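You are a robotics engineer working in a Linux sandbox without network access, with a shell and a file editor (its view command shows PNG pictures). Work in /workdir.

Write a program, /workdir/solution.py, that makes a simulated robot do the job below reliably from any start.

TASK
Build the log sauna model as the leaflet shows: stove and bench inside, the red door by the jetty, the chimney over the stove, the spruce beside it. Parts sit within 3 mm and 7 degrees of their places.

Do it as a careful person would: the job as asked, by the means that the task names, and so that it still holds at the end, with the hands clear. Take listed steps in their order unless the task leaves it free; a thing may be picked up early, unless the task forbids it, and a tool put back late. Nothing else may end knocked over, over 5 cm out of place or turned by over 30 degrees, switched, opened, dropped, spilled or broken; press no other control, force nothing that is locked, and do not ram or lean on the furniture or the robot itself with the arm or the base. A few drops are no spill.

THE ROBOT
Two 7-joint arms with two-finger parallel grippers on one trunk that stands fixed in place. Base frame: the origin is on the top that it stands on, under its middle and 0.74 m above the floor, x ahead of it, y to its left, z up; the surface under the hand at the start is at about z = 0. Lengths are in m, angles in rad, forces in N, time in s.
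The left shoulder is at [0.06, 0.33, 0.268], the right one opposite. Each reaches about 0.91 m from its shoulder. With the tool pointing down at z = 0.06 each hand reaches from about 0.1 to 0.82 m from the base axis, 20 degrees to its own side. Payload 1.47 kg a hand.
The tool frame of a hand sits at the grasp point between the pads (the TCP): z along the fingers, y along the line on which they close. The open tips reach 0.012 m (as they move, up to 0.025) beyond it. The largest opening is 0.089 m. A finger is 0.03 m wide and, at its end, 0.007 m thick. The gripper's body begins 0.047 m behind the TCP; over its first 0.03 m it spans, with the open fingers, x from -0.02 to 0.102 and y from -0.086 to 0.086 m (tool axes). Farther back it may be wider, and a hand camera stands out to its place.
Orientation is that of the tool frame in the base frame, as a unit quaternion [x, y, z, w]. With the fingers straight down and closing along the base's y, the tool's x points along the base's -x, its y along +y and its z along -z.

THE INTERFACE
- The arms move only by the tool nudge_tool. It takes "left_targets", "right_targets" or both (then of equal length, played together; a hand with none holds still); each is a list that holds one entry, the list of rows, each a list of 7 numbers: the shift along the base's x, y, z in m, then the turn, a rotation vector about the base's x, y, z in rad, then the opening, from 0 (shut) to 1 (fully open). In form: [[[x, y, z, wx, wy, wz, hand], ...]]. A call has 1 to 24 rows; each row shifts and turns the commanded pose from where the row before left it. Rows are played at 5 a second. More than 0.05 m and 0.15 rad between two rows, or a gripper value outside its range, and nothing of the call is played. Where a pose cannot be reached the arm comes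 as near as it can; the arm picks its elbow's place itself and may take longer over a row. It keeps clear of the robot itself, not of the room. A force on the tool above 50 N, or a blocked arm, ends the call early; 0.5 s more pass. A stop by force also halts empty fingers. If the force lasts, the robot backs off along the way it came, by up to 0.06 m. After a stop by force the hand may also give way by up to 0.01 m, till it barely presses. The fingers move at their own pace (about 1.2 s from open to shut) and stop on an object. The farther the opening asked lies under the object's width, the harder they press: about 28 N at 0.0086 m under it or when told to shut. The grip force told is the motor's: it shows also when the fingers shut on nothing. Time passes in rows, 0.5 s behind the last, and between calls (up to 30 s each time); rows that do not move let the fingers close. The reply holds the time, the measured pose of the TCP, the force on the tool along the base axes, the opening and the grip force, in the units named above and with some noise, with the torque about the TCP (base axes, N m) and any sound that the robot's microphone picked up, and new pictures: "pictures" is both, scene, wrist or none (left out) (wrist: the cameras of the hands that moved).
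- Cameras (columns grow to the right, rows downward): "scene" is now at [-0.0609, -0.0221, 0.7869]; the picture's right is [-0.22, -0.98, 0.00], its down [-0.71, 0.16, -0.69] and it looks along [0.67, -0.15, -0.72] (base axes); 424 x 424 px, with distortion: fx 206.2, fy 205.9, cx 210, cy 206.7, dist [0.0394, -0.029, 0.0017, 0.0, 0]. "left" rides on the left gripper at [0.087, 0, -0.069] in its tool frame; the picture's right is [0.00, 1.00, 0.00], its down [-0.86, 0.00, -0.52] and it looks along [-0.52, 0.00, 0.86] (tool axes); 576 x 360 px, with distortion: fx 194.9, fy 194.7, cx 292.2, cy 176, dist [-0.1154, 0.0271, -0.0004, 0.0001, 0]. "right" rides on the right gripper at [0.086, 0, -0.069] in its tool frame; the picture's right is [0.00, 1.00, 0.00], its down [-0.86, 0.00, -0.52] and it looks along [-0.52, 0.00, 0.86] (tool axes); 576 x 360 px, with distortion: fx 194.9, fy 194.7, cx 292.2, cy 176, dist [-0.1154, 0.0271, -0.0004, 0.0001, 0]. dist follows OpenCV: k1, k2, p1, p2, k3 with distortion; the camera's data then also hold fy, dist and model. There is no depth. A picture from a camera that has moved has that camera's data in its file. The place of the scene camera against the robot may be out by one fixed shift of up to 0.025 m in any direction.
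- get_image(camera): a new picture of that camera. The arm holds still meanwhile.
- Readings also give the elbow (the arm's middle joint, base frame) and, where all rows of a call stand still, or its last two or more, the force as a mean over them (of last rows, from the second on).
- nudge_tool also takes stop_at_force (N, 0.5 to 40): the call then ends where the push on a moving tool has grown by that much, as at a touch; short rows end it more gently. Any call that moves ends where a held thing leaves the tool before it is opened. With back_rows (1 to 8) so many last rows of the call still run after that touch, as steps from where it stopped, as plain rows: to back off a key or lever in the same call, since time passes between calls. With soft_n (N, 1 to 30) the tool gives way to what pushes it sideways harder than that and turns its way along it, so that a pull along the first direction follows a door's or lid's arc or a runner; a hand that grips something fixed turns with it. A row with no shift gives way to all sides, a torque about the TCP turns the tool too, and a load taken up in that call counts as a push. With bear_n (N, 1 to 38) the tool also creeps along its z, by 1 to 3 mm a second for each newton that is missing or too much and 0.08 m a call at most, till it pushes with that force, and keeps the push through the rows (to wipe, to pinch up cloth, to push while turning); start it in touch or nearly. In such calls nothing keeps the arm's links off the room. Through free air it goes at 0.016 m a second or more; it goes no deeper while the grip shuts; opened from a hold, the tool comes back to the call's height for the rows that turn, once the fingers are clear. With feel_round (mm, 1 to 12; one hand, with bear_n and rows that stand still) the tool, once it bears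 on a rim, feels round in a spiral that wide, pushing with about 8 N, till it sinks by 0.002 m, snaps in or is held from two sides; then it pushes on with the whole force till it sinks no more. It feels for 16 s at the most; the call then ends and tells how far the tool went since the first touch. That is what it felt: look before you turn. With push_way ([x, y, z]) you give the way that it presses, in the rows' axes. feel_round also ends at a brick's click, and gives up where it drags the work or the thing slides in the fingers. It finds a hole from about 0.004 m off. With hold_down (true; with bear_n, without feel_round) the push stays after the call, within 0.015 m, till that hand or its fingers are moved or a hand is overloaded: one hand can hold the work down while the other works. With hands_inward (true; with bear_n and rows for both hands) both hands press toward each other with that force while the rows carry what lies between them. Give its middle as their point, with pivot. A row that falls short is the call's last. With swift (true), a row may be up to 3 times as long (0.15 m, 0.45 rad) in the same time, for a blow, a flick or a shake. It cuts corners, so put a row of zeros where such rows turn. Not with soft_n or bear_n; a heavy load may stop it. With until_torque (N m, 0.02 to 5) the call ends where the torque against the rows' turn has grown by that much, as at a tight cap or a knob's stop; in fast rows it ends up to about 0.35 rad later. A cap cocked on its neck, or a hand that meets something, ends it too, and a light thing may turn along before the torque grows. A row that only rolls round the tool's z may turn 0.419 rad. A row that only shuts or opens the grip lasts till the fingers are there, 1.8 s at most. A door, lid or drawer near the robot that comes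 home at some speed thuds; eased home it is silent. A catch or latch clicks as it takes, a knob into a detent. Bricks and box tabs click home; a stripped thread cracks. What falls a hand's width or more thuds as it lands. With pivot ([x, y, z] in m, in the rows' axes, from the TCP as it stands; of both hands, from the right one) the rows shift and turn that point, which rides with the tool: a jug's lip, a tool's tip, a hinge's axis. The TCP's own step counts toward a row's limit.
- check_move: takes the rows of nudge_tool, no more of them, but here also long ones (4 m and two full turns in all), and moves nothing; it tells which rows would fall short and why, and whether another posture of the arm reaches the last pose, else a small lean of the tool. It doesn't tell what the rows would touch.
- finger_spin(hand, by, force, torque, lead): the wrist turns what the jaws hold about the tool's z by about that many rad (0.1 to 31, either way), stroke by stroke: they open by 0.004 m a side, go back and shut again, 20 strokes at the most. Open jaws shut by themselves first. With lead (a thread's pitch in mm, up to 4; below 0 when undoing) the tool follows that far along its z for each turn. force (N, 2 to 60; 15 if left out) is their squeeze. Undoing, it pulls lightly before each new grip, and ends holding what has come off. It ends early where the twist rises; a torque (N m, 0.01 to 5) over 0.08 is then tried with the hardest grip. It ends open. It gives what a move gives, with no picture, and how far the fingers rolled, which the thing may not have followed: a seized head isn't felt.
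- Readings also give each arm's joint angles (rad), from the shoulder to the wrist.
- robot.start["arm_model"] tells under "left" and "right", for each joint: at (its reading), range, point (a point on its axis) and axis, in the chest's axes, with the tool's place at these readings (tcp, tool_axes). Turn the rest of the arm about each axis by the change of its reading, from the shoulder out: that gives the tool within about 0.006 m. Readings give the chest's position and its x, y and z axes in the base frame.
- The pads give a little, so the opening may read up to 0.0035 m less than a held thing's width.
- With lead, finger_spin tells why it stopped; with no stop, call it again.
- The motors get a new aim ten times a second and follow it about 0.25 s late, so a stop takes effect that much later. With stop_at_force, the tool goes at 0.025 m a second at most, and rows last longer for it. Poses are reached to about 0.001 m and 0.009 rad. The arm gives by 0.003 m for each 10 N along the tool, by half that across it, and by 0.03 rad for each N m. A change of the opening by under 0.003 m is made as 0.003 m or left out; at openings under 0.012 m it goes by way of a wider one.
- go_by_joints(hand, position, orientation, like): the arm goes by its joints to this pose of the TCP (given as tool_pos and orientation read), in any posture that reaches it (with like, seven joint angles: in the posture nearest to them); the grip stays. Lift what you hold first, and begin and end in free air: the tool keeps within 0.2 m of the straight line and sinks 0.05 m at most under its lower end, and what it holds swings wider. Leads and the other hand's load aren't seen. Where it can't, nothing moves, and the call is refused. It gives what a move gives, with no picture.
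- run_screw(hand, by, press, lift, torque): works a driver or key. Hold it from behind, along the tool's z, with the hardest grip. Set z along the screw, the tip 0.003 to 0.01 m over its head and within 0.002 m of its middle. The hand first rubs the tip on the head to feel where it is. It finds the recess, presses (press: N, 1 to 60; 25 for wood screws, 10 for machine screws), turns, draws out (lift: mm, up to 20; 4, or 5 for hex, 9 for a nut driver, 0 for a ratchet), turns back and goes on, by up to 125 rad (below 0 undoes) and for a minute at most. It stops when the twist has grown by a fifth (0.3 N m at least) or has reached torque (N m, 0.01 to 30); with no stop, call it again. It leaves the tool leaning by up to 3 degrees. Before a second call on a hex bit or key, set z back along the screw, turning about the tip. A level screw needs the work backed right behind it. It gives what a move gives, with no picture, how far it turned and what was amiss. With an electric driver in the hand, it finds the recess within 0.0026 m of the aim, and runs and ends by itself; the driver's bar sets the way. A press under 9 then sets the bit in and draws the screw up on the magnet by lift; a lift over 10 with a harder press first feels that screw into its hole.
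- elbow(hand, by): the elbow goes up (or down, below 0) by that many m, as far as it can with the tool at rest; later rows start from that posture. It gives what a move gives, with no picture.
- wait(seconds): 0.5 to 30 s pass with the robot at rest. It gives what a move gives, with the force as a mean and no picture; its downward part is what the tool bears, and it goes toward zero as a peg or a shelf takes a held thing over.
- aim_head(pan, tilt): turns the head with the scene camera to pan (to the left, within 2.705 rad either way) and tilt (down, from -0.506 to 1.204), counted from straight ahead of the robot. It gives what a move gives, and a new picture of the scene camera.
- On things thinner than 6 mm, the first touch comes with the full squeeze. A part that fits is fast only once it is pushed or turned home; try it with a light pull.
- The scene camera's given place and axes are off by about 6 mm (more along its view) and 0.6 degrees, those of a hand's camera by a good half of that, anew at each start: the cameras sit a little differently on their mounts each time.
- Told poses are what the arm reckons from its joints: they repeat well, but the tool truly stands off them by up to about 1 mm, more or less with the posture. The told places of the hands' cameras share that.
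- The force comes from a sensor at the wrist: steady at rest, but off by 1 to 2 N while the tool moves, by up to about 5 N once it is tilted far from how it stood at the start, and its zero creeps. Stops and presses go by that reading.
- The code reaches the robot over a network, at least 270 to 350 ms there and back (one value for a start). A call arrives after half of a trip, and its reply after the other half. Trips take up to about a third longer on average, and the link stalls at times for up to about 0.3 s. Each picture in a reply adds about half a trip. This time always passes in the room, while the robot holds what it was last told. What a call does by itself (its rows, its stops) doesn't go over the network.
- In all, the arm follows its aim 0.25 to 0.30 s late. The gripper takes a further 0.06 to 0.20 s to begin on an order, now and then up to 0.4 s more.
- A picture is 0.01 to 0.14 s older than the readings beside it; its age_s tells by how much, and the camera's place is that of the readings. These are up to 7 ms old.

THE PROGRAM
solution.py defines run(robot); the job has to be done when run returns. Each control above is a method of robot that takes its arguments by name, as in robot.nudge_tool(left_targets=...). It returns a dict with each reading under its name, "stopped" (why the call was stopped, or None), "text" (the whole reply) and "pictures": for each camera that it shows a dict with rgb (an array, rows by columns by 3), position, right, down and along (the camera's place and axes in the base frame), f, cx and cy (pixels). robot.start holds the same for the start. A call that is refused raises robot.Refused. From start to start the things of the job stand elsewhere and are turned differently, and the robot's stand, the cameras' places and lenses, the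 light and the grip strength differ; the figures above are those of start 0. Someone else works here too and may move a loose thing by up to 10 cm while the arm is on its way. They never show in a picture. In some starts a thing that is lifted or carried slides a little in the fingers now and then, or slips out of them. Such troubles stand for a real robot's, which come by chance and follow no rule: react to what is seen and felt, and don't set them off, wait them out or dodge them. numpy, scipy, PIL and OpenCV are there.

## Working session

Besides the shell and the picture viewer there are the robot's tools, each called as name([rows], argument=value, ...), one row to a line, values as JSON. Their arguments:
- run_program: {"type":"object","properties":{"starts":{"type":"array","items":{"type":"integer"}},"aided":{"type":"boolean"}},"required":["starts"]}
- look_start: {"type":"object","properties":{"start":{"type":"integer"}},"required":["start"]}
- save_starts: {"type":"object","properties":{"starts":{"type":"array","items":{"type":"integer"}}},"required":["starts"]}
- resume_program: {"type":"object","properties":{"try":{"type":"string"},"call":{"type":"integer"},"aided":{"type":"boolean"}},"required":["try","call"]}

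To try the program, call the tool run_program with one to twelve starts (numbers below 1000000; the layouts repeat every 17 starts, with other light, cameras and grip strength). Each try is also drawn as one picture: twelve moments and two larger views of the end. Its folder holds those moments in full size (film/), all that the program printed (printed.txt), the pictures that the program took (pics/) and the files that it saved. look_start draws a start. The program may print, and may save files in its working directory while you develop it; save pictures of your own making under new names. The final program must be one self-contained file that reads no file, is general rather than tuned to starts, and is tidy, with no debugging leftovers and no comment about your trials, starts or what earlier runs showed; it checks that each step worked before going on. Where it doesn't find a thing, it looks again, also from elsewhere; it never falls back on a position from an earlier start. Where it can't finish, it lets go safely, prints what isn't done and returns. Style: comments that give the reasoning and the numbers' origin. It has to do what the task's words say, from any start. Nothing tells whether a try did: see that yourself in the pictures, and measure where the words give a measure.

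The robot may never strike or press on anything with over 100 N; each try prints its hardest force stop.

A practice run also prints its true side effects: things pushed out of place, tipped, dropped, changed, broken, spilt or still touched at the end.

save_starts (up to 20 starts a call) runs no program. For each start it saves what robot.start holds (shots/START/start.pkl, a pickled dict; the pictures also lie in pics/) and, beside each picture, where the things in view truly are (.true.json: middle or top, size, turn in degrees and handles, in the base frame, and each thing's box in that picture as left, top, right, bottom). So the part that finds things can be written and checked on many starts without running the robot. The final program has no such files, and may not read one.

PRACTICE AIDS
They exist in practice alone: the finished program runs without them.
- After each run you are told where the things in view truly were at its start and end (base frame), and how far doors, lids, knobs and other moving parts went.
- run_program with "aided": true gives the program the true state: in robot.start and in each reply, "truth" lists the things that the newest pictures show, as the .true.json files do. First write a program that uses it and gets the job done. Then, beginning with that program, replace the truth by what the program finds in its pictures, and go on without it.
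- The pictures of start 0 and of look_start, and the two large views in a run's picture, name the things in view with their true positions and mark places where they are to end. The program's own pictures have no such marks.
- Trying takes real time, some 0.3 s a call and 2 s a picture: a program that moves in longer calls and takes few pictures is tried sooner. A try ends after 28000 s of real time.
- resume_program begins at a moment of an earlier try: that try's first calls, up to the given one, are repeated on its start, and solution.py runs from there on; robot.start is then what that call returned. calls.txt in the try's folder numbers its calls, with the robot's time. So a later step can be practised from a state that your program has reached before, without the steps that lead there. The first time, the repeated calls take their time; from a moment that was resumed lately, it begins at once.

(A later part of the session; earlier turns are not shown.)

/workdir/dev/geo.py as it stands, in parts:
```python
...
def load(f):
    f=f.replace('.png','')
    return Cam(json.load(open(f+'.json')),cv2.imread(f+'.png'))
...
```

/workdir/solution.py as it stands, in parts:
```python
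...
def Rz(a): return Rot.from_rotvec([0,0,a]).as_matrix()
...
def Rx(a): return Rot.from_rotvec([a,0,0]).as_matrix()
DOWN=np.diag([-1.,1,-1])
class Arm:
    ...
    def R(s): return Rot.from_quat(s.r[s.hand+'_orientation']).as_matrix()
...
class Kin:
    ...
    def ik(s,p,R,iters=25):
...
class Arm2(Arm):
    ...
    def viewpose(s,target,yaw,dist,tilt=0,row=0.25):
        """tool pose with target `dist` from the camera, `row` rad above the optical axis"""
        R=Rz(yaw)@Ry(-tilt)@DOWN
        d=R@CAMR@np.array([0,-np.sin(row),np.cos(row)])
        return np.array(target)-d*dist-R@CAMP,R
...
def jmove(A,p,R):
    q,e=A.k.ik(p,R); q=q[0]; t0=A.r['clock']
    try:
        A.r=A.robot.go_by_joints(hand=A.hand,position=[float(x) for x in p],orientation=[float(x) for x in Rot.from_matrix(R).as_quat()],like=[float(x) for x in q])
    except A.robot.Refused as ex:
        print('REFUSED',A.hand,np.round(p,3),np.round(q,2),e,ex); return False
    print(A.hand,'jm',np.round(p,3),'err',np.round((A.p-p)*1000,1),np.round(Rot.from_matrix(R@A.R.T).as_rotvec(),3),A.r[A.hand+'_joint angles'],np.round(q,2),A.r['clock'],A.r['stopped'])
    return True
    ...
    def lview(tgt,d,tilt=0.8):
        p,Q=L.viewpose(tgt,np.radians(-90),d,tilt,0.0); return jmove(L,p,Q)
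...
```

```bash
cd /workdir; ls; cat solution.py
```

```text
dev
pics
runs
shots
solution.py
src
start0
tr.py
v
import numpy as np, pickle, time, os, sys
from scipy.spatial.transform import Rotation as Rot
def Rz(a): return Rot.from_rotvec([0,0,a]).as_matrix()
def Ry(a): return Rot.from_rotvec([0,a,0]).as_matrix()
def Rx(a): return Rot.from_rotvec([a,0,0]).as_matrix()
DOWN=np.diag([-1.,1,-1])
class Arm:
    def __init__(s,robot,hand):
        s.robot=robot; s.hand=hand; s.r=robot.start; s.grip=1.0
    @property
    def p(s): return np.array(s.r[s.hand+'_tool_pos'])
    @property
    def R(s): return Rot.from_quat(s.r[s.hand+'_orientation']).as_matrix()
    def rows(s,p,R,step=0.04,astep=0.14):
        d=np.array(p)-s.p; w=Rot.from_matrix(R@s.R.T).as_rotvec()
        n=int(max(1,np.ceil(np.linalg.norm(d)/step),np.ceil(np.linalg.norm(w)/astep)))
        return [[*(d/n),*(w/n),s.grip]]*n
    def go(s,p,R=None,step=0.04,**kw):
        if R is None: R=s.R
        rows=[[float(x) for x in r] for r in s.rows(p,R,step)]
        for i in range(0,len(rows),24):
            s.r=s.robot.nudge_tool(**{s.hand+'_targets':[rows[i:i+24]]},**kw)
            if s.r['stopped']: print('STOP',s.r['stopped']); break
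        print(s.hand,'go',np.round(p,4),'err',np.round(s.p-p,4),np.round(Rot.from_matrix(R@s.R.T).as_rotvec(),3),s.r[s.hand+'_joint angles'],s.r['clock'])
        return s.r
    def pic(s):
        return s.robot.get_image(camera=s.hand)
class Kin:
    def __init__(s,start,hand):
        m=start['arm_model'][hand]; c=np.array(start['chest position'])
        s.at=np.array(m['at']); s.lo,s.hi=np.array(m['range']).T
        s.pt=np.array(m['point'])+c; s.ax=np.array(m['axis']); s.ax/=np.linalg.norm(s.ax,axis=1)[:,None]
        s.tcp=np.array(m['tcp'])+c; s.R0=Rot.from_matrix(np.array(m['tool_axes']).T).as_matrix()
    def fk(s,q):
        q=np.atleast_2d(q); n=len(q); R=np.tile(np.eye(3),(n,1,1)); t=np.zeros((n,3)); P=[];A=[]
        for j in range(7):
            P.append(R@s.pt[j]+t); A.append(R@s.ax[j])
            R=R@Rot.from_rotvec(np.outer(q[:,j]-s.at[j],s.ax[j])).as_matrix()
            t=P[-1]-R@s.pt[j]
        return R@s.tcp+t,R@s.R0,np.stack(P,1),np.stack(A,1)
    def ik(s,p,R,iters=25):
        p=np.atleast_2d(p); R=np.reshape(R,(-1,3,3)); n=len(p)
        d=p-s.pt[0]; az=np.arctan2(d[:,1],d[:,0]); sg=np.sign(s.ax[0][2])
        q=np.tile([0,0.3,0,1.6,0,1.2,0.],(n,1)); q[:,0]=sg*az
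        _,R0,_,A=s.fk(q)
        x=R[:,:,0]; 
        # roll seed: twist of the target about the tool axis
        rel=Rot.from_matrix(R0.transpose(0,2,1)@R).as_quat()
        q[:,6]=(2*np.arctan2(rel[:,2],rel[:,3])+np.pi)%(2*np.pi)-np.pi
        for _ in range(iters):
            t,Rq,P,A=s.fk(q)
            e=np.c_[p-t,0.3*Rot.from_matrix(R@Rq.transpose(0,2,1)).as_rotvec()]
            J=np.concatenate([np.cross(A,t[:,None]-P),0.3*A],2).transpose(0,2,1); J[:,:,2]=0
            dq=(J.transpose(0,2,1)@np.linalg.solve(J@J.transpose(0,2,1)+1e-4*np.eye(6),e[:,:,None]))[:,:,0]
            q+=dq*np.minimum(1,0.5/(np.abs(dq).max(1,keepdims=True)+1e-9))
            q[:,3]=np.maximum(q[:,3],0.42)
        q[:,6]=(q[:,6]+np.pi)%(2*np.pi)-np.pi
        return q,np.linalg.norm(e,axis=1)
CAMP=np.array([0.087,0,-0.069]); CAMR=np.array([[0,1,0],[-0.856,0,-0.517],[-0.517,0,0.856]]).T
class Arm2(Arm):
    def __init__(s,robot,hand):
        Arm.__init__(s,robot,hand); s.k=Kin(robot.start,hand)
    def ok(s,p,R):
        q,e=s.k.ik(p,R); q=q[0]
        return e[0]<1e-3 and abs(q[6])<2.65 and np.all(q>s.k.lo+0.1) and np.all(q<s.k.hi-0.1)
    def move(s,p,R,step=0.04,**kw):
        q1=s.k.ik(p,R)[0][0]; q0=np.array(s.r[s.hand+'_joint angles'])
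        p0,R0=s.p,s.R
        n=int(max(1,np.ceil(np.linalg.norm(np.array(p)-p0)/step),np.ceil(np.abs(q1-q0)[6]/0.11),np.ceil(Rot.from_matrix(R@R0.T).magnitude()/0.1)))
        t=np.linspace(0,1,n+1)
        rel=Rot.from_matrix(R0.T@R); x=rel.as_quat(); tw=2*np.arctan2(x[2],x[3])
        swing=(rel*Rot.from_rotvec([0,0,-tw])).as_rotvec()
        sg=np.sign(s.k.ax[0][2])
        az=lambda v:np.arctan2(*(v-s.k.pt[0])[1::-1])
        guess=q1[6]-q0[6]-(az(np.array(p))-az(p0))
        tw+=2*np.pi*np.round((guess-tw)/(2*np.pi))
        n=int(max(1,np.ceil(np.linalg.norm(np.array(p)-p0)/step),np.ceil(np.hypot(tw,np.linalg.norm(swing))/0.13)))
        t=np.linspace(0,1,n+1)
        Rs=Rot.from_matrix(R0)*Rot.from_rotvec(np.outer(t,swing))*Rot.from_rotvec(np.outer(t,[0,0,tw]))
        w=(Rs[1:]*Rs[:-1].inv()).as_rotvec()
        rows=[[*map(float,(np.array(p)-p0)/n),*map(float,x),s.grip] for x in w]
        for i in range(0,len(rows),24):
            s.r=s.robot.nudge_tool(**{s.hand+'_targets':[rows[i:i+24]]},**kw)
            if s.r['stopped']: print('STOP',s.r['stopped']); break
        print(s.hand,'mv',np.round(p,3),'err',np.round(s.p-p,4),np.round(Rot.from_matrix(R@s.R.T).as_rotvec(),3),s.r[s.hand+'_joint angles'],np.round(q1,2),s.r['clock'])
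        return s.r
    def viewpose(s,target,yaw,dist,tilt=0,row=0.25):
        """tool pose with target `dist` from the camera, `row` rad above the optical axis"""
        R=Rz(yaw)@Ry(-tilt)@DOWN
        d=R@CAMR@np.array([0,-np.sin(row),np.cos(row)])
        return np.array(target)-d*dist-R@CAMP,R
    def snap(s,tag):
        r=s.robot.get_image(camera=s.hand); pic=r['pictures'][s.hand]
        SNAPS.append(dict(tag=tag,hand=s.hand,pic=pic,r={k:v for k,v in s.r.items() if k not in('pictures','text')},r2={k:v for k,v in r.items() if k not in('pictures','text')}))
        pickle.dump(SNAPS,open('snaps.pkl','wb'))
SNAPS=[]
def jmove(A,p,R):
    q,e=A.k.ik(p,R); q=q[0]; t0=A.r['clock']
    try:
        A.r=A.robot.go_by_joints(hand=A.hand,position=[float(x) for x in p],orientation=[float(x) for x in Rot.from_matrix(R).as_quat()],like=[float(x) for x in q])
    except A.robot.Refused as ex:
        print('REFUSED',A.hand,np.round(p,3),np.round(q,2),e,ex); return False
    print(A.hand,'jm',np.round(p,3),'err',np.round((A.p-p)*1000,1),np.round(Rot.from_matrix(R@A.R.T).as_rotvec(),3),A.r[A.hand+'_joint angles'],np.round(q,2),A.r['clock'],A.r['stopped'])
    return True
def grip(A,g):
    A.grip=g; A.r=A.robot.nudge_tool(**{A.hand+'_targets':[[[0,0,0,0,0,0,g]]]})
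    print('grip',g,A.r[A.hand+'_opening'],A.r[A.hand+'_finger_force'],A.r['clock'],A.p)
def run(robot):
    R=Arm2(robot,'right'); L=Arm2(robot,'left')
    def snap(A,tag):
        A.r=robot.wait(seconds=0.5); A.snap(tag)
    jmove(R,[0.45,-0.55,0.3],Rz(2)@DOWN)
    for y in (100,150,200,250):
        p,Q=L.viewpose([0.486,-0.16,0.02],np.radians(y),0.22,0.0,0.0)
        if jmove(L,p,Q): L.snap('lplinth')
    for y in (-70,-110):
        p,Q=L.viewpose([0.486,-0.16,0.02],np.radians(y),0.22,0.45,0.0)
        if jmove(L,p,Q): L.snap('lplinth')
    jmove(L,[0.39,0.26,0.2],Rz(3.14)@DOWN)
    for y in (90,140,190,240,280):
        p,Q=L.viewpose([0.39,0.25,0.015],np.radians(y),0.14,0.0,0.0); p[2]=0.07
        if jmove(L,p,Q): L.snap('spruce')
    for y in (180,240):
        p,Q=L.viewpose([0.385,0.03,0.03],np.radians(y),0.16,0.35,0.0); p[2]=max(p[2],0.095)
        if jmove(L,p,Q): L.snap('chim')
    jmove(L,[0.5,0.35,0.15],Rz(3.14)@DOWN)
    for g in (1,0.75,0.5,0.3,0.16,0.0):
        grip(L,g); snap(L,'own')
    grip(L,1)
    # left camera looks at the right gripper
    H=np.array([0.47,-0.02,0.2])
    def lview(tgt,d,tilt=0.8):
        p,Q=L.viewpose(tgt,np.radians(-90),d,tilt,0.0); return jmove(L,p,Q)
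    lview(H+[0,0,0.06],0.26)
    for y in (180,90,270):
        jmove(R,H,Rz(np.radians(y))@DOWN)
        for g in ((1,0.5,0.16) if y!=180 else (1,0.16)):
            grip(R,g); snap(L,'grip%d'%y)
    grip(R,0.5); jmove(R,H,Rz(np.radians(90))@DOWN); lview(H+[0,0,0.01],0.16); snap(L,'finger')
    jmove(R,H+[0,-0.01,0],Rz(np.radians(180))@DOWN); snap(L,'finger')
    def show(name,c,yaw,w,z,d,zc):
        lview(H+[0,0,zc],d+0.08)
        Q=Rz(np.radians(yaw))@DOWN; c=np.array(c)
        jmove(R,[*c,0.2],Q); grip(R,(w+0.025)/0.089)
        R.move([*c,z+0.04],Q); R.snap('pre'+name); R.move([*c,z],Q,step=0.01,stop_at_force=5); grip(R,0); print(R.r['right_force']); p0=R.p
        R.move([*c,0.2],Q); R.snap('held'+name); print(name,R.r['right_force'],R.r['right_opening'])
        jmove(R,H,Rz(np.radians(180))@DOWN); lview(H+[0,0,zc],d); snap(L,name)
        jmove(R,H,Rz(np.radians(130))@DOWN); snap(L,name)
        jmove(R,H+[0,-0.03*(w<0.02),0],Rz(np.radians(90))@DOWN); snap(L,name)
        jmove(R,H+[0,-0.01,0.01],Rx(0.9)@Rz(np.radians(170))@DOWN); snap(L,name)
        lview(H+[0,0,zc],d+0.08)
        jmove(R,[*c,0.2],Q); R.move([*c,z+0.01],Q); R.move(p0,Q,step=0.005,stop_at_force=5); grip(R,(w+0.025)/0.089); R.move([*c,0.2],Q)
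    show('stove',[0.671,-0.539],182,0.022,0.04,0.15,-0.015)
    show('bench',[0.621,-0.489],103,0.044,0.04,0.15,-0.015)
    show('log',[0.555,-0.377],91,0.014,0.033,0.16,-0.015)
    show('gable',[0.463,-0.379],91,0.014,0.045,0.16,-0.015)
    show('roof',[0.39,-0.572],88,0.014,0.078,0.24,-0.035)
    print(robot.elbow(hand='right',by=0.1)['text'])
```

```bash
cd /workdir; cat src/10_geometry.py; cat dev/fit0.py; cat tr.py
```

```text
import itertools

import cv2
import numpy as np
from scipy.spatial import ConvexHull
from scipy.spatial.transform import Rotation

MM = 1e-3
UP = np.array([0.0, 0.0, 1.0])


# ---------------------------------------------------------------------------
# Poses (4 x 4 matrices) and convex bodies
# ---------------------------------------------------------------------------

def pose(position=(0, 0, 0), rotation=np.eye(3)):
    T = np.eye(4)
    T[:3, :3], T[:3, 3] = rotation, position
    return T


def turn(x=0.0, y=0.0, z=0.0):
    """Rotation matrix of a rotation vector."""
    return Rotation.from_rotvec([x, y, z]).as_matrix()


def inverse(T):
    return pose(-T[:3, 3] @ T[:3, :3], T[:3, :3].T)


def apply(T, points):
    return np.asarray(points) @ T[:3, :3].T + T[:3, 3]


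def shifted(T, shift):
    return pose(T[:3, 3] + shift, T[:3, :3])


def twisted(T, twist):
    """T shifted by twist[:3] and turned by twist[3:] about its own origin (base axes)."""
    return pose(T[:3, 3] + twist[:3], turn(*twist[3:]) @ T[:3, :3])


def twist_between(A, B):
    """The twist that takes pose A to pose B."""
    return np.r_[B[:3, 3] - A[:3, 3], Rotation.from_matrix(B[:3, :3] @ A[:3, :3].T).as_rotvec()]


def gap(A, B):
    """Distance and angle between two poses."""
    twist = twist_between(A, B)
    return np.linalg.norm(twist[:3]), np.linalg.norm(twist[3:])


def unit(v):
    return v / (np.linalg.norm(v, axis=-1, keepdims=True) + 1e-12)


def yaw_of(T):
    return np.arctan2(T[1, 0], T[0, 0])


class Solid:
    """A convex body of one colour, from its corner points in mm."""

    def __init__(self, points, colour):
        points = np.array(points, float) * MM
        hull = ConvexHull(points)
        self.colour = colour
        self.corners = points[hull.vertices]
        _, first = np.unique(np.round(hull.equations, 5) + 0.0, axis=0, return_index=True)
        self.planes = hull.equations[first]
        on_plane = np.abs(self.corners @ self.planes[:, :3].T + self.planes[:, 3]) < 1e-6
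        self.edges = []
        for a, b in itertools.combinations(range(len(self.corners)), 2):
            faces = np.flatnonzero(on_plane[a] & on_plane[b])
            if len(faces) == 2:
                self.edges.append((self.corners[a], self.corners[b], *self.planes[faces, :3]))


def box(x0, x1, y0, y1, z0, z1, colour):
    return Solid(list(itertools.product((x0, x1), (y0, y1), (z0, z1))), colour)


def prism(outline, start, end, colour, axis=0):
    """An outline drawn out along the given axis."""
    return Solid([np.insert(np.array(p, float), axis, s) for p in outline for s in (start, end)], colour)


class Shape:
    """A union of solids, with points along the edges that a camera can see on it."""

    def __init__(self, solids, spacing=2.5 * MM):
        self.solids = solids
        self.corners = np.vstack([s.corners for s in solids])
        self.low, self.high = self.corners.min(0), self.corners.max(0)
        self.middle = (self.low + self.high) / 2
        self.radius = np.linalg.norm(self.corners - self.middle, axis=1).max()
        most = max(len(s.planes) for s in solids)
        self.planes = np.array([np.resize(s.planes, (most, 4)) for s in solids])
        self._sample_edges(spacing)

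    def depths(self, points):
        """Distance of points outside each solid (below 0: inside), as its planes tell it."""
        flat = self.planes.reshape(-1, 4)
        heights = np.asarray(points) @ flat[:, :3].T + flat[:, 3]
        return heights.reshape(*heights.shape[:-1], *self.planes.shape[:2]).max(-1)

    def _sample_edges(self, spacing):
        rows = []
        for solid in self.solids:
            for a, b, n1, n2 in solid.edges:
                count = max(1, round(np.linalg.norm(b - a) / spacing))
                rows += [(a + (b - a) * (k + 0.5) / count, unit(b - a), n1, n2) for k in range(count)]
        point, along, n1, n2 = np.array(rows).transpose(1, 0, 2)
        # A small circle round the edge tells a true edge from a buried one
        # and from a flush joint between solids of one colour.
        angles = (np.arange(36) + 0.5) * np.pi / 18
        ring = np.cos(angles)[:, None] * n1[:, None] + np.sin(angles)[:, None] * np.cross(along, n1)[:, None]
        depth = np.array([self.depths(point + 0.05 * MM * ring[:, k]) for k in range(36)]).transpose(1, 0, 2)
        filled = depth.min(2) < 0
        names = sorted({s.colour for s in self.solids})
        colour = np.array([names.index(s.colour) for s in self.solids])[depth.argmin(2)]
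        rim = filled & ~(np.roll(filled, 1, 1) & np.roll(filled, -1, 1))
        two_colours = np.where(rim, colour, -1).max(1) > np.where(rim, colour, 99).min(1)
        keep = (filled.sum(1) < 36) & ((np.abs(filled.sum(1) - 18) > 1) | two_colours)
        self.point, self.along, self.n1, self.n2 = point[keep], along[keep], n1[keep], n2[keep]
        self.convex = filled.sum(1)[keep] < 17
        self.outward = unit(-(ring * filled[..., None]).sum(1))[keep]

    def hides(self, points, eye):
        """Which of the points (own frame) lie behind this shape for the eye."""
        flat = self.planes.reshape(-1, 4)
        ray = eye - points
        off = self.middle - points
        near = np.linalg.norm(np.cross(off, unit(ray)), axis=1) < self.radius
        hidden = np.zeros(len(points), bool)
        if near.any():
            size = (-1, *self.planes.shape[:2])
            height = (points[near] @ flat[:, :3].T + flat[:, 3]).reshape(size)
            rate = (ray[near] @ flat[:, :3].T).reshape(size) + 1e-12
            t = -height / rate
            enter = np.where(rate < 0, t, 0).max(2)
            leave = np.where(rate > 0, t, 1).min(2)
            hidden[near] = (enter < leave).any(1)
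        return hidden
exec(open('/workdir/src/10_geometry.py').read())
import pickle
from scipy.optimize import least_squares
np.set_printoptions(precision=3,suppress=True,linewidth=170)
class V:
    def __init__(s,snap,mode='cam'):
        p=snap['pic']; s.rgb=p['rgb']; s.img=p['rgb'].astype('f4'); h=snap['hand']; s.hand=h; r=snap['r']; s.tag=snap['tag']; s.r=r
        s.tool=pose(r[h+'_tool_pos'],Rotation.from_quat(r[h+'_orientation']).as_matrix())
        s.told=pose(p['position'],Rotation.from_matrix(np.array([p['right'],p['down'],p['along']]).T).as_matrix())
        if mode=='tool': s.told[:3,3]=apply(s.tool,[0.087,0,-0.069])
        s.f=np.array([p['f'],p['fy']]); s.c=np.array([p['cx'],p['cy']]); s.k=p['dist']; s.T=s.told.copy()
        m=np.ones((360,576),'u1')
        cv2.fillPoly(m,[np.array([[195,208],[220,208],[228,245],[210,305],[372,305],[350,245],[358,208],[382,208],[410,265],[445,280],[575,350],[575,360],[0,360],[0,350],[135,280],[165,265]])],0)
        m[:3]=0;m[:,:3]=0;m[:,-3:]=0
        s.free=m
    def mount(s,x): s.T=s.told@pose(x[:3]*MM,turn(*(x[3:6]*1e-3)))
    def proj(s,P):
        q=(P-s.T[:3,3])@s.T[:3,:3]; z=np.maximum(q[:,2],1e-3); x,y=q[:,0]/z,q[:,1]/z; r2=x*x+y*y; k=s.k; g=1+k[0]*r2+k[1]*r2*r2
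        return np.c_[x*g+2*k[2]*x*y+k[3]*(r2+2*x*x),y*g+k[2]*(r2+2*y*y)+2*k[3]*x*y]*s.f+s.c
    def ray(s,uv):
        K=np.array([[s.f[0],0,s.c[0]],[0,s.f[1],s.c[1]],[0,0,1]])
        n=cv2.undistortPointsIter(np.array(uv,float).reshape(-1,1,2),K,s.k,None,None,(3,100,1e-9))[:,0]
        return unit(np.c_[n,np.ones(len(n))]@s.T[:3,:3].T)
def visible(v,sh,T,others=()):
    eye=apply(inverse(T),v.T[:3,3]); P=apply(T,sh.point); uv=v.proj(P); iu=np.round(uv).astype(int)
    ok=(iu[:,0]>=0)&(iu[:,0]<576)&(iu[:,1]>=0)&(iu[:,1]<360)
    ok[ok]=v.free[iu[ok,1],iu[ok,0]]>0
    ok[ok]=~sh.hides(sh.point[ok]+0.15*MM*sh.outward[ok],eye)
    for s2,T2 in others:
        ok[ok]=~s2.hides(apply(inverse(T2),P[ok]),apply(inverse(T2),v.T[:3,3]))
    return np.flatnonzero(ok)
def match(v,P,A,reach):
    uv=v.proj(P); t=unit(v.proj(P+A*1e-4)-uv); n=t[:,::-1]*[1,-1]
    d=np.arange(-reach-1,reach+1.01,0.25)
    prof=0
    for s in (-1,0,1):
        g=(uv[:,None]+s*t[:,None]+d[:,None]*n[:,None]).astype('f4')
        prof=prof+cv2.remap(v.img,g[...,0],g[...,1],cv2.INTER_CUBIC)/3
    g=np.linalg.norm(prof[:,6:]-prof[:,:-6],axis=2); d=d[3:-3]
    peak=(g[:,1:-1]>=g[:,2:])&(g[:,1:-1]>g[:,:-2])
    sc=g[:,1:-1]*peak*np.exp(-0.5*(d[1:-1]/(0.7*reach))**2); k=sc.argmax(1)+1; i=np.arange(len(k))
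    a,b,c=g[i,k-1],g[i,k],g[i,k+1]
    off=d[k]+0.25*0.5*(a-c)/np.minimum(a-2*b+c,-1e-6)
    w=np.clip((b-6)/25,0,1)*(sc.max(1)>0)
    return uv+n*off[:,None],n,w
def overlay(v,items,sc=5,roi=None,gain=1.2):
    if roi is None:
        uv=np.vstack([v.proj(apply(T,s.corners)) for s,T in items]); lo=np.maximum(uv.min(0)-8,0).astype(int); hi=np.minimum(uv.max(0)+8,[575,359]).astype(int)
    else: lo,hi=np.array(roi[:2]),np.array(roi[2:])
    im=cv2.resize(np.clip(v.rgb[lo[1]:hi[1],lo[0]:hi[0],::-1]*gain,0,255).astype('u1'),None,fx=sc,fy=sc,interpolation=cv2.INTER_CUBIC)
    for s,T in items:
        i=visible(v,s,T,[o for o in items if o[0] is not s or o[1] is not T])
        for u in (v.proj(apply(T,s.point[i]))-lo+.5)*sc-.5: cv2.circle(im,tuple(np.round(u*16).astype(int)),14,(255,255,0),-1,cv2.LINE_AA,4)
    return im
def tile(ims,out,W=1900):
    rows=[];cur=[];x=0
    for im in ims:
        im=im[:,:W]
        if x+im.shape[1]>W: rows.append(cur);cur=[];x=0
        cur.append(im);x+=im.shape[1]
    rows.append(cur); o=[]
    for r in rows:
        h=max(i.shape[0] for i in r); a=np.zeros((h,W,3),'u1'); x=0
        for i in r: a[:i.shape[0],x:x+i.shape[1]]=i; x+=i.shape[1]
        o.append(a)
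    cv2.imwrite(out,np.vstack(o))
def param_fit(build,par,free,views,place,x0,reaches=(5,4,3,2,1.5,1.5),mounts=None,prior=None,verbose=True):
    """build(par)->Shape; place(x)->list of poses (one per copy); mounts(x) sets the cameras"""
    par=dict(par); x=np.array(x0,float)
    for reach in reaches:
        sh=build(par); D=[]
        if free:
            from scipy.spatial import cKDTree
            base=[ (a,b) for so in sh.solids for a,b,_,_ in so.edges]; A0=np.array(base)
            # each sample follows the edge it lies on
            dirs=unit(A0[:,1]-A0[:,0]); L=np.linalg.norm(A0[:,1]-A0[:,0],axis=1)
            rel=sh.point[:,None]-A0[None,:,0]; tt=(rel*dirs).sum(2); dist=np.linalg.norm(rel-tt[...,None]*dirs,axis=2)+(tt<0)+(tt>L); e=dist.argmin(1); fr=(tt[np.arange(len(e)),e]/L[e])[:,None]
            for k in free:
                p2=dict(par); p2[k]+=0.004; C2=np.array([c for so in build(p2).solids for c in so.corners]); tr=cKDTree(C2)
                da=(C2[tr.query(A0[:,0])[1]]-A0[:,0])/0.004; db=(C2[tr.query(A0[:,1])[1]]-A0[:,1])/0.004
                D.append(da[e]*(1-fr)+db[e]*fr)
        D=np.array(D).reshape(len(free),len(sh.point),3)
        if mounts: mounts(x)
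        obs=[]; Ts=place(x)
        for v in views:
            for j,T in enumerate(Ts):
                if np.linalg.norm(T[:3,3]-v.T[:3,3])>0.33: continue
                i=visible(v,sh,T,[(sh,T2) for T2 in Ts if T2 is not T])
                if len(i)<10: continue
                obs.append((v,j,i,*match(v,apply(T,sh.point[i]),sh.along[i]@T[:3,:3].T,reach)))
        def res(y):
            if mounts: mounts(y[:len(x)])
            Ts=place(y[:len(x)]); pts=sh.point+np.tensordot(y[len(x):],D,1)
            r=[((v.proj(apply(Ts[j],pts[i]))-uv)*n).sum(1)*w for v,j,i,uv,n,w in obs]
            return np.concatenate(r+[y[len(x):]*0.3]+([prior(y)] if prior else []))
        r=least_squares(res,np.r_[x,np.zeros(len(free))],loss='cauchy',f_scale=reach/5,max_nfev=8)
        x=r.x[:len(x)]
        for k,d in zip(free,r.x[len(x):]): par[k]+=d
        if mounts: mounts(x)
    if verbose: print('n',len(r.fun),'med',np.median(np.abs(r.fun[r.fun!=0])).round(3),'cost',round(r.cost,1),x,{k:round(float(par[k]),2) for k in free})
    return par,x
def octa(w,h,c,z0=0): return [(-w/2+c,z0),(w/2-c,z0),(w/2,z0+c),(w/2,z0+h-c),(w/2-c,z0+h),(-w/2+c,z0+h),(-w/2,z0+h-c),(-w/2,z0+c)]
def plinth(p):
    g=lambda *k:[p[a] for a in k]
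    top,fl,sd=g('top','fl','sd'); so=[box(-115,115,-90,90,2,sd,'red'),box(-115,115,-90,p['shore'],sd,top+p['wz'],'blue')]
    def holed(x0,x1,y0,y1,holes,z1,c):
        out=[];x=x0
        for a,b,u,w in holes:
            out+=[box(x,a,y0,y1,sd,z1,c),box(a,b,y0,u,sd,z1,c),box(a,b,w,y1,sd,z1,c)];x=b
        return out+[box(x,x1,y0,y1,sd,z1,c)]
    h=lambda n:(p[n+'x']-p[n+'w']/2,p[n+'x']+p[n+'w']/2,p[n+'y']-p[n+'l']/2,p[n+'y']+p[n+'l']/2)
    xa,xb=p['cx']-p['sx'],p['cx']+p['sx']
    so+=holed(-115,115,p['shore'],90,[(xa,xb,p['fy0'],p['fy1']),h('t')],top,'green')
    so+=holed(xa,xb,p['fy0'],p['fy1'],[h('b'),h('o')],fl,'pale')
    so+=[box(p['px0'],p['px1'],p['py0'],p['py1'],top,p['pz'],'wood'),box(p['jx0'],p['jx1'],p['jy0'],p['py0'],top,p['jz'],'wood')]
    w,c,t=p['w']/2,p['c'],p['st']; cy=p['cy']
    for x in (xa,xb):
        o=[(x-w,top),(x+w,top),(x+w,t-p['cz']),(x+w-c,t),(x-w+c,t),(x-w,t-p['cz'])]
        e,a,b=p['L']/2,p['ny']+p['nw']/2,p['ny']-p['nw']/2
        for y0,y1 in((-e,-a),(-b,b),(a,e)): so.append(prism(o,cy+y0,cy+y1,'wood',1))
        for y0,y1 in((-a,-b),(b,a)): so.append(box(x-p['ww']/2,x+p['ww']/2,cy+y0,cy+y1,top,p['nz'],'wood'))
    return Shape(so)
PL=dict(top=20,fl=20.3,sd=13,shore=-62,wz=0.2,cx=-22,sx=63,cy=20,fy0=-30,fy1=69,tx=92,tw=21,ty=31,tl=21,bx=-54,bw=27,by=20,bl=45,ox=14,ow=23,oy=20,ol=23,px0=-57,px1=13,py0=-51,py1=-33,pz=23,jx0=-33,jx1=-11,jy0=-88,jz=22.5,w=14,c=3,cz=3,st=30.5,L=120,ny=43,nw=16,ww=13,nz=25.5)
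import json,pickle
def truth(i):
    out=[]
    for c in ['scene','right','left']:
        d=json.load(open(f'shots/{i}/pics/000_{c}.true.json'))
        for t in d['things']:
            if not any(t['name']==o['name'] and t['centre']==o['centre'] for o in out): out.append(t)
    return out
if __name__=='__main__':
    for i in range(17):
        d=pickle.load(open(f'shots/{i}/start.pkl','rb'))
        print('---',i,d['left_tool_pos'],d['right_tool_pos'])
        for t in sorted(truth(i),key=lambda t:(t['name'],t['centre'][0])):
            ex={k:v for k,v in t.items() if k not in('name','centre','size','yaw','tilt','foot_top_z','box')}
            print(' ',t['name'].replace('model ',''),*t['centre'],'y',int(t['yaw']),('t %d'%t['tilt'] if t['tilt'] else ''),*( t['foot_top_z'] if (t['tilt'] or t['foot_top_z'][0]<.005) else []),ex or '', end=';')
        print()
```

```bash
cd /workdir; python3 - <<'E'
s=open('solution.py').read()
s=s.replace("""    def lview(tgt,d,tilt=0.8):
        p,Q=L.viewpose(tgt,np.radians(-90),d,tilt,0.0); return jmove(L,p,Q)""","""    def lview(tgt,d,tilt=1.5):
        p,Q=L.viewpose(tgt,np.radians(90),d+0.02,-tilt,0.35); return jmove(L,p,Q)""")
s=s.replace("    lview(H+[0,0,0.06],0.26)","    jmove(L,[0.5,0.3,0.25],Rz(3.14)@DOWN); lview(H+[0,0,0.06],0.26)")
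open('solution.py','w').write(s)
exec(s)
st=pickle.load(open('shots/0/start.pkl','rb'))
class Rb: start=st
L=Arm2(Rb,'left'); R=Arm2(Rb,'right')
H=np.array([0.47,-0.02,0.2])
for t,d in ((0.06,0.26),(-0.015,0.15),(-0.035,0.32)):
    p,Q=L.viewpose(H+[0,0,t],np.radians(90),d+0.02,-1.5,0.35); print(p,L.k.ik(p,Q))
print(R.k.ik(H,Rx(0.9)@Rz(np.radians(170))@DOWN))
for y in (180,90,270): print(R.k.ik(H,Rz(np.radians(y))@DOWN))
E
```

```text
[0.47       0.18761987 0.2414378 ] (array([[-0.26596129,  0.19762413,  0.        ,  2.29167698,  1.31544873,
         1.67368464, -2.51195399]]), array([3.45298021e-16]))
[0.47       0.08143338 0.13771965] (array([[ 0.01916739,  0.44892383,  0.        ,  2.28944321,  1.56063688,
         1.49792534, -2.73726021]]), array([2.85165533e-16]))
[0.47       0.24553977 0.16210224] (array([[-0.39559225,  0.44710004,  0.        ,  2.19062884,  1.18791762,
         1.69454708, -2.67589833]]), array([3.68019658e-16]))
(array([[ 0.38479686,  0.04896942,  0.        ,  2.2722801 ,  1.23405414,
         0.87766724, -0.31751666]]), array([2.96545861e-16]))
(array([[ 6.47231308e-01,  1.71646281e-01,  0.00000000e+00,
         1.91424031e+00, -6.19524183e-05,  1.05573422e+00,
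         6.47371041e-01]]), array([1.71320435e-16]))
(array([[ 6.47260776e-01,  1.71501702e-01,  0.00000000e+00,
         1.91442863e+00, -6.19322927e-05,  1.05569047e+00,
         2.21819684e+00]]), array([2.76934865e-16]))
(array([[ 6.47318626e-01,  1.71695102e-01,  0.00000000e+00,
         1.91417672e+00, -6.19592129e-05,  1.05574897e+00,
        -9.23337971e-01]]), array([6.32789229e-17]))
```

run_program(starts=[0], aided=true)

```text
start 0: the program ran to its end; ended at 362 s after 226 calls; force stops 0; side effects: none; picture: runs/006_start0/film.png
truly, at the start (base frame, m): sauna plinth middle [0.486, -0.16, 0.015], turned 87.0 degrees; model stove middle [0.671, -0.539, 0.027], turned -178.0 degrees; model sauna bench middle [0.621, -0.489, 0.025], turned 103.0 degrees; door log middle [0.67, 0.085, 0.019], turned 90.0 degrees; long log middle [0.626, 0.085, 0.019], turned 90.0 degrees; short log middle [0.648, -0.331, 0.019], turned -83.0 degrees; short log middle [0.601, -0.376, 0.019], turned 91.0 degrees; door log middle [0.582, 0.085, 0.019], turned 90.0 degrees; long log middle [0.538, 0.085, 0.019], turned 90.0 degrees; short log middle [0.555, -0.377, 0.019], turned 91.0 degrees; short log middle [0.509, -0.378, 0.019], turned 91.0 degrees; door log middle [0.494, 0.085, 0.019], turned 90.0 degrees; long log middle [0.45, 0.085, 0.019], turned 90.0 degrees; model gable middle [0.463, -0.379, 0.03], turned 91.0 degrees; model gable middle [0.417, -0.38, 0.03], turned 91.0 degrees; model roof middle [0.39, -0.57, 0.035], turned 88.0 degrees
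truly, at the end (base frame, m): sauna plinth middle [0.486, -0.16, 0.015], turned 87.0 degrees; model stove middle [0.671, -0.539, 0.027], turned -178.0 degrees; model sauna bench middle [0.621, -0.489, 0.025], turned 103.0 degrees; door log middle [0.67, 0.085, 0.019], turned 90.0 degrees; long log middle [0.626, 0.085, 0.019], turned 90.0 degrees; short log middle [0.648, -0.331, 0.019], turned -83.0 degrees; short log middle [0.601, -0.376, 0.019], turned 91.0 degrees; door log middle [0.582, 0.085, 0.019], turned 90.0 degrees; long log middle [0.538, 0.085, 0.019], turned 90.0 degrees; short log middle [0.555, -0.378, 0.019], turned 91.0 degrees; short log middle [0.509, -0.378, 0.019], turned 91.0 degrees; door log middle [0.494, 0.085, 0.019], turned 90.0 degrees; long log middle [0.45, 0.085, 0.019], turned 90.0 degrees; model gable middle [0.464, -0.379, 0.03], turned 91.0 degrees; model gable middle [0.417, -0.38, 0.03], turned 91.0 degrees; model roof middle [0.391, -0.57, 0.035], turned 88.0 degrees
[-0.   1.   0.2] [-0.     0.003  0.003] [-0.195, 0.456, -0.014, 2.26, 1.353, 1.597, -2.73] [-0.21  0.46  0.    2.26  1.35  1.59 -2.73] 334.2 None
right jm [ 0.47 -0.02  0.2 ] err [-0.4  0.4  0.2] [ 0.004  0.003 -0.004] [0.679, 0.171, -0.031, 1.913, 0.002, 1.058, 1.517] [ 0.65  0.17  0.    1.91 -0.    1.06  1.52] 338.9 None
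right jm [ 0.47 -0.05  0.2 ] err [ 0.1 -0.6 -0.1] [ 0.004 -0.001 -0.003] [0.684, 0.117, -0.089, 1.983, 0.009, 1.044, 2.161] [ 0.6   0.12  0.    1.99 -0.    1.04  2.17] 342.7 None
right jm [ 0.47 -0.03  0.21] err [ 0.6 -0.1 -0. ] [-0.001  0.     0.004] [0.433, 0.019, -0.075, 2.279, 1.208, 0.902, -0.297] [ 0.36  0.02  0.    2.28  1.2   0.9  -0.3 ] 348.4 None
left jm [0.47  0.246 0.162] err [0.1 0.2 0.2] [-0.003  0.002 -0.002] [-0.403, 0.443, 0.007, 2.192, 1.187, 1.689, -2.676] [-0.4   0.45  0.    2.19  1.19  1.69 -2.68] 351.7 None
right jm [ 0.39  -0.572  0.2  ] err [-0.5 -0.9 -0.3] [ 0.001  0.001 -0.001] [-0.578, -0.168, -0.056, 2.307, -0.01, 1.0, 0.981] [-0.63 -0.17  0.    2.31 -0.    1.    0.97] 354.3 None
right mv [ 0.39  -0.572  0.088] err [0.0009 0.0009 0.0006] [-0.001 -0.001 -0.001] [-0.567, 0.037, -0.063, 2.447, 0.003, 0.661, 0.972] [-0.63  0.04  0.    2.45 -0.    0.65  0.97] 355.8
right mv [ 0.39  -0.572  0.078] err [ 0.0002 -0.0002  0.002 ] [-0.001  0.007 -0.001] [-0.571, 0.054, -0.065, 2.459, 0.016, 0.625, 0.956] [-0.63  0.06  0.    2.46 -0.    0.62  0.97] 357.3
grip 0.43820224719101125 0.0392 0.1 359.0 [ 0.3901 -0.5725  0.0782]
right mv [ 0.39  -0.572  0.2  ] err [-0.0008  0.0006  0.0006] [0.    0.003 0.005] [-0.56, -0.173, -0.07, 2.311, -0.012, 1.002, 0.988] [-0.63 -0.17  0.    2.31 -0.    1.    0.97] 360.7
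clock: 361.9
left_tool_pos: [0.4701, 0.2458, 0.1622]
left_orientation: [-0.517, 0.519, -0.482, -0.481]
left_force: [-0.7, -0.4, 1.2]
left_wrist_torque: [0.21, 0.02, 0.1]
left_opening: 0.0887
left_finger_force: 0.1
left_joint angles: [-0.403, 0.445, 0.007, 2.19, 1.185, 1.691, -2.676]
left_elbow: [0.2199, 0.398, 0.5101]
right_tool_pos: [0.3894, -0.5717, 0.2002]
right_orientation: [-0.693, 0.721, -0.001, 0.001]
right_force: [0.3, 0.2, -0.1]
right_wrist_torque: [-0.03, 0.04, 0.0]
right_opening: 0.0392
right_finger_force: 0.2
right_joint angles: [-0.56, -0.171, -0.07, 2.309, -0.012, 1.002, 0.988]
right_elbow: [0.0601, -0.3342, 0.5661]
right hand out of reach, approached as far as the arm can: row 1
chest position: [-0.0, -0.0, 0.2683]
chest axes: [[1.0, 0.0, 0.0], [0.0, 1.0, 0.0], [0.0, 0.0, 1.0]]
head pan, tilt: [-0.22, 0.808]
```

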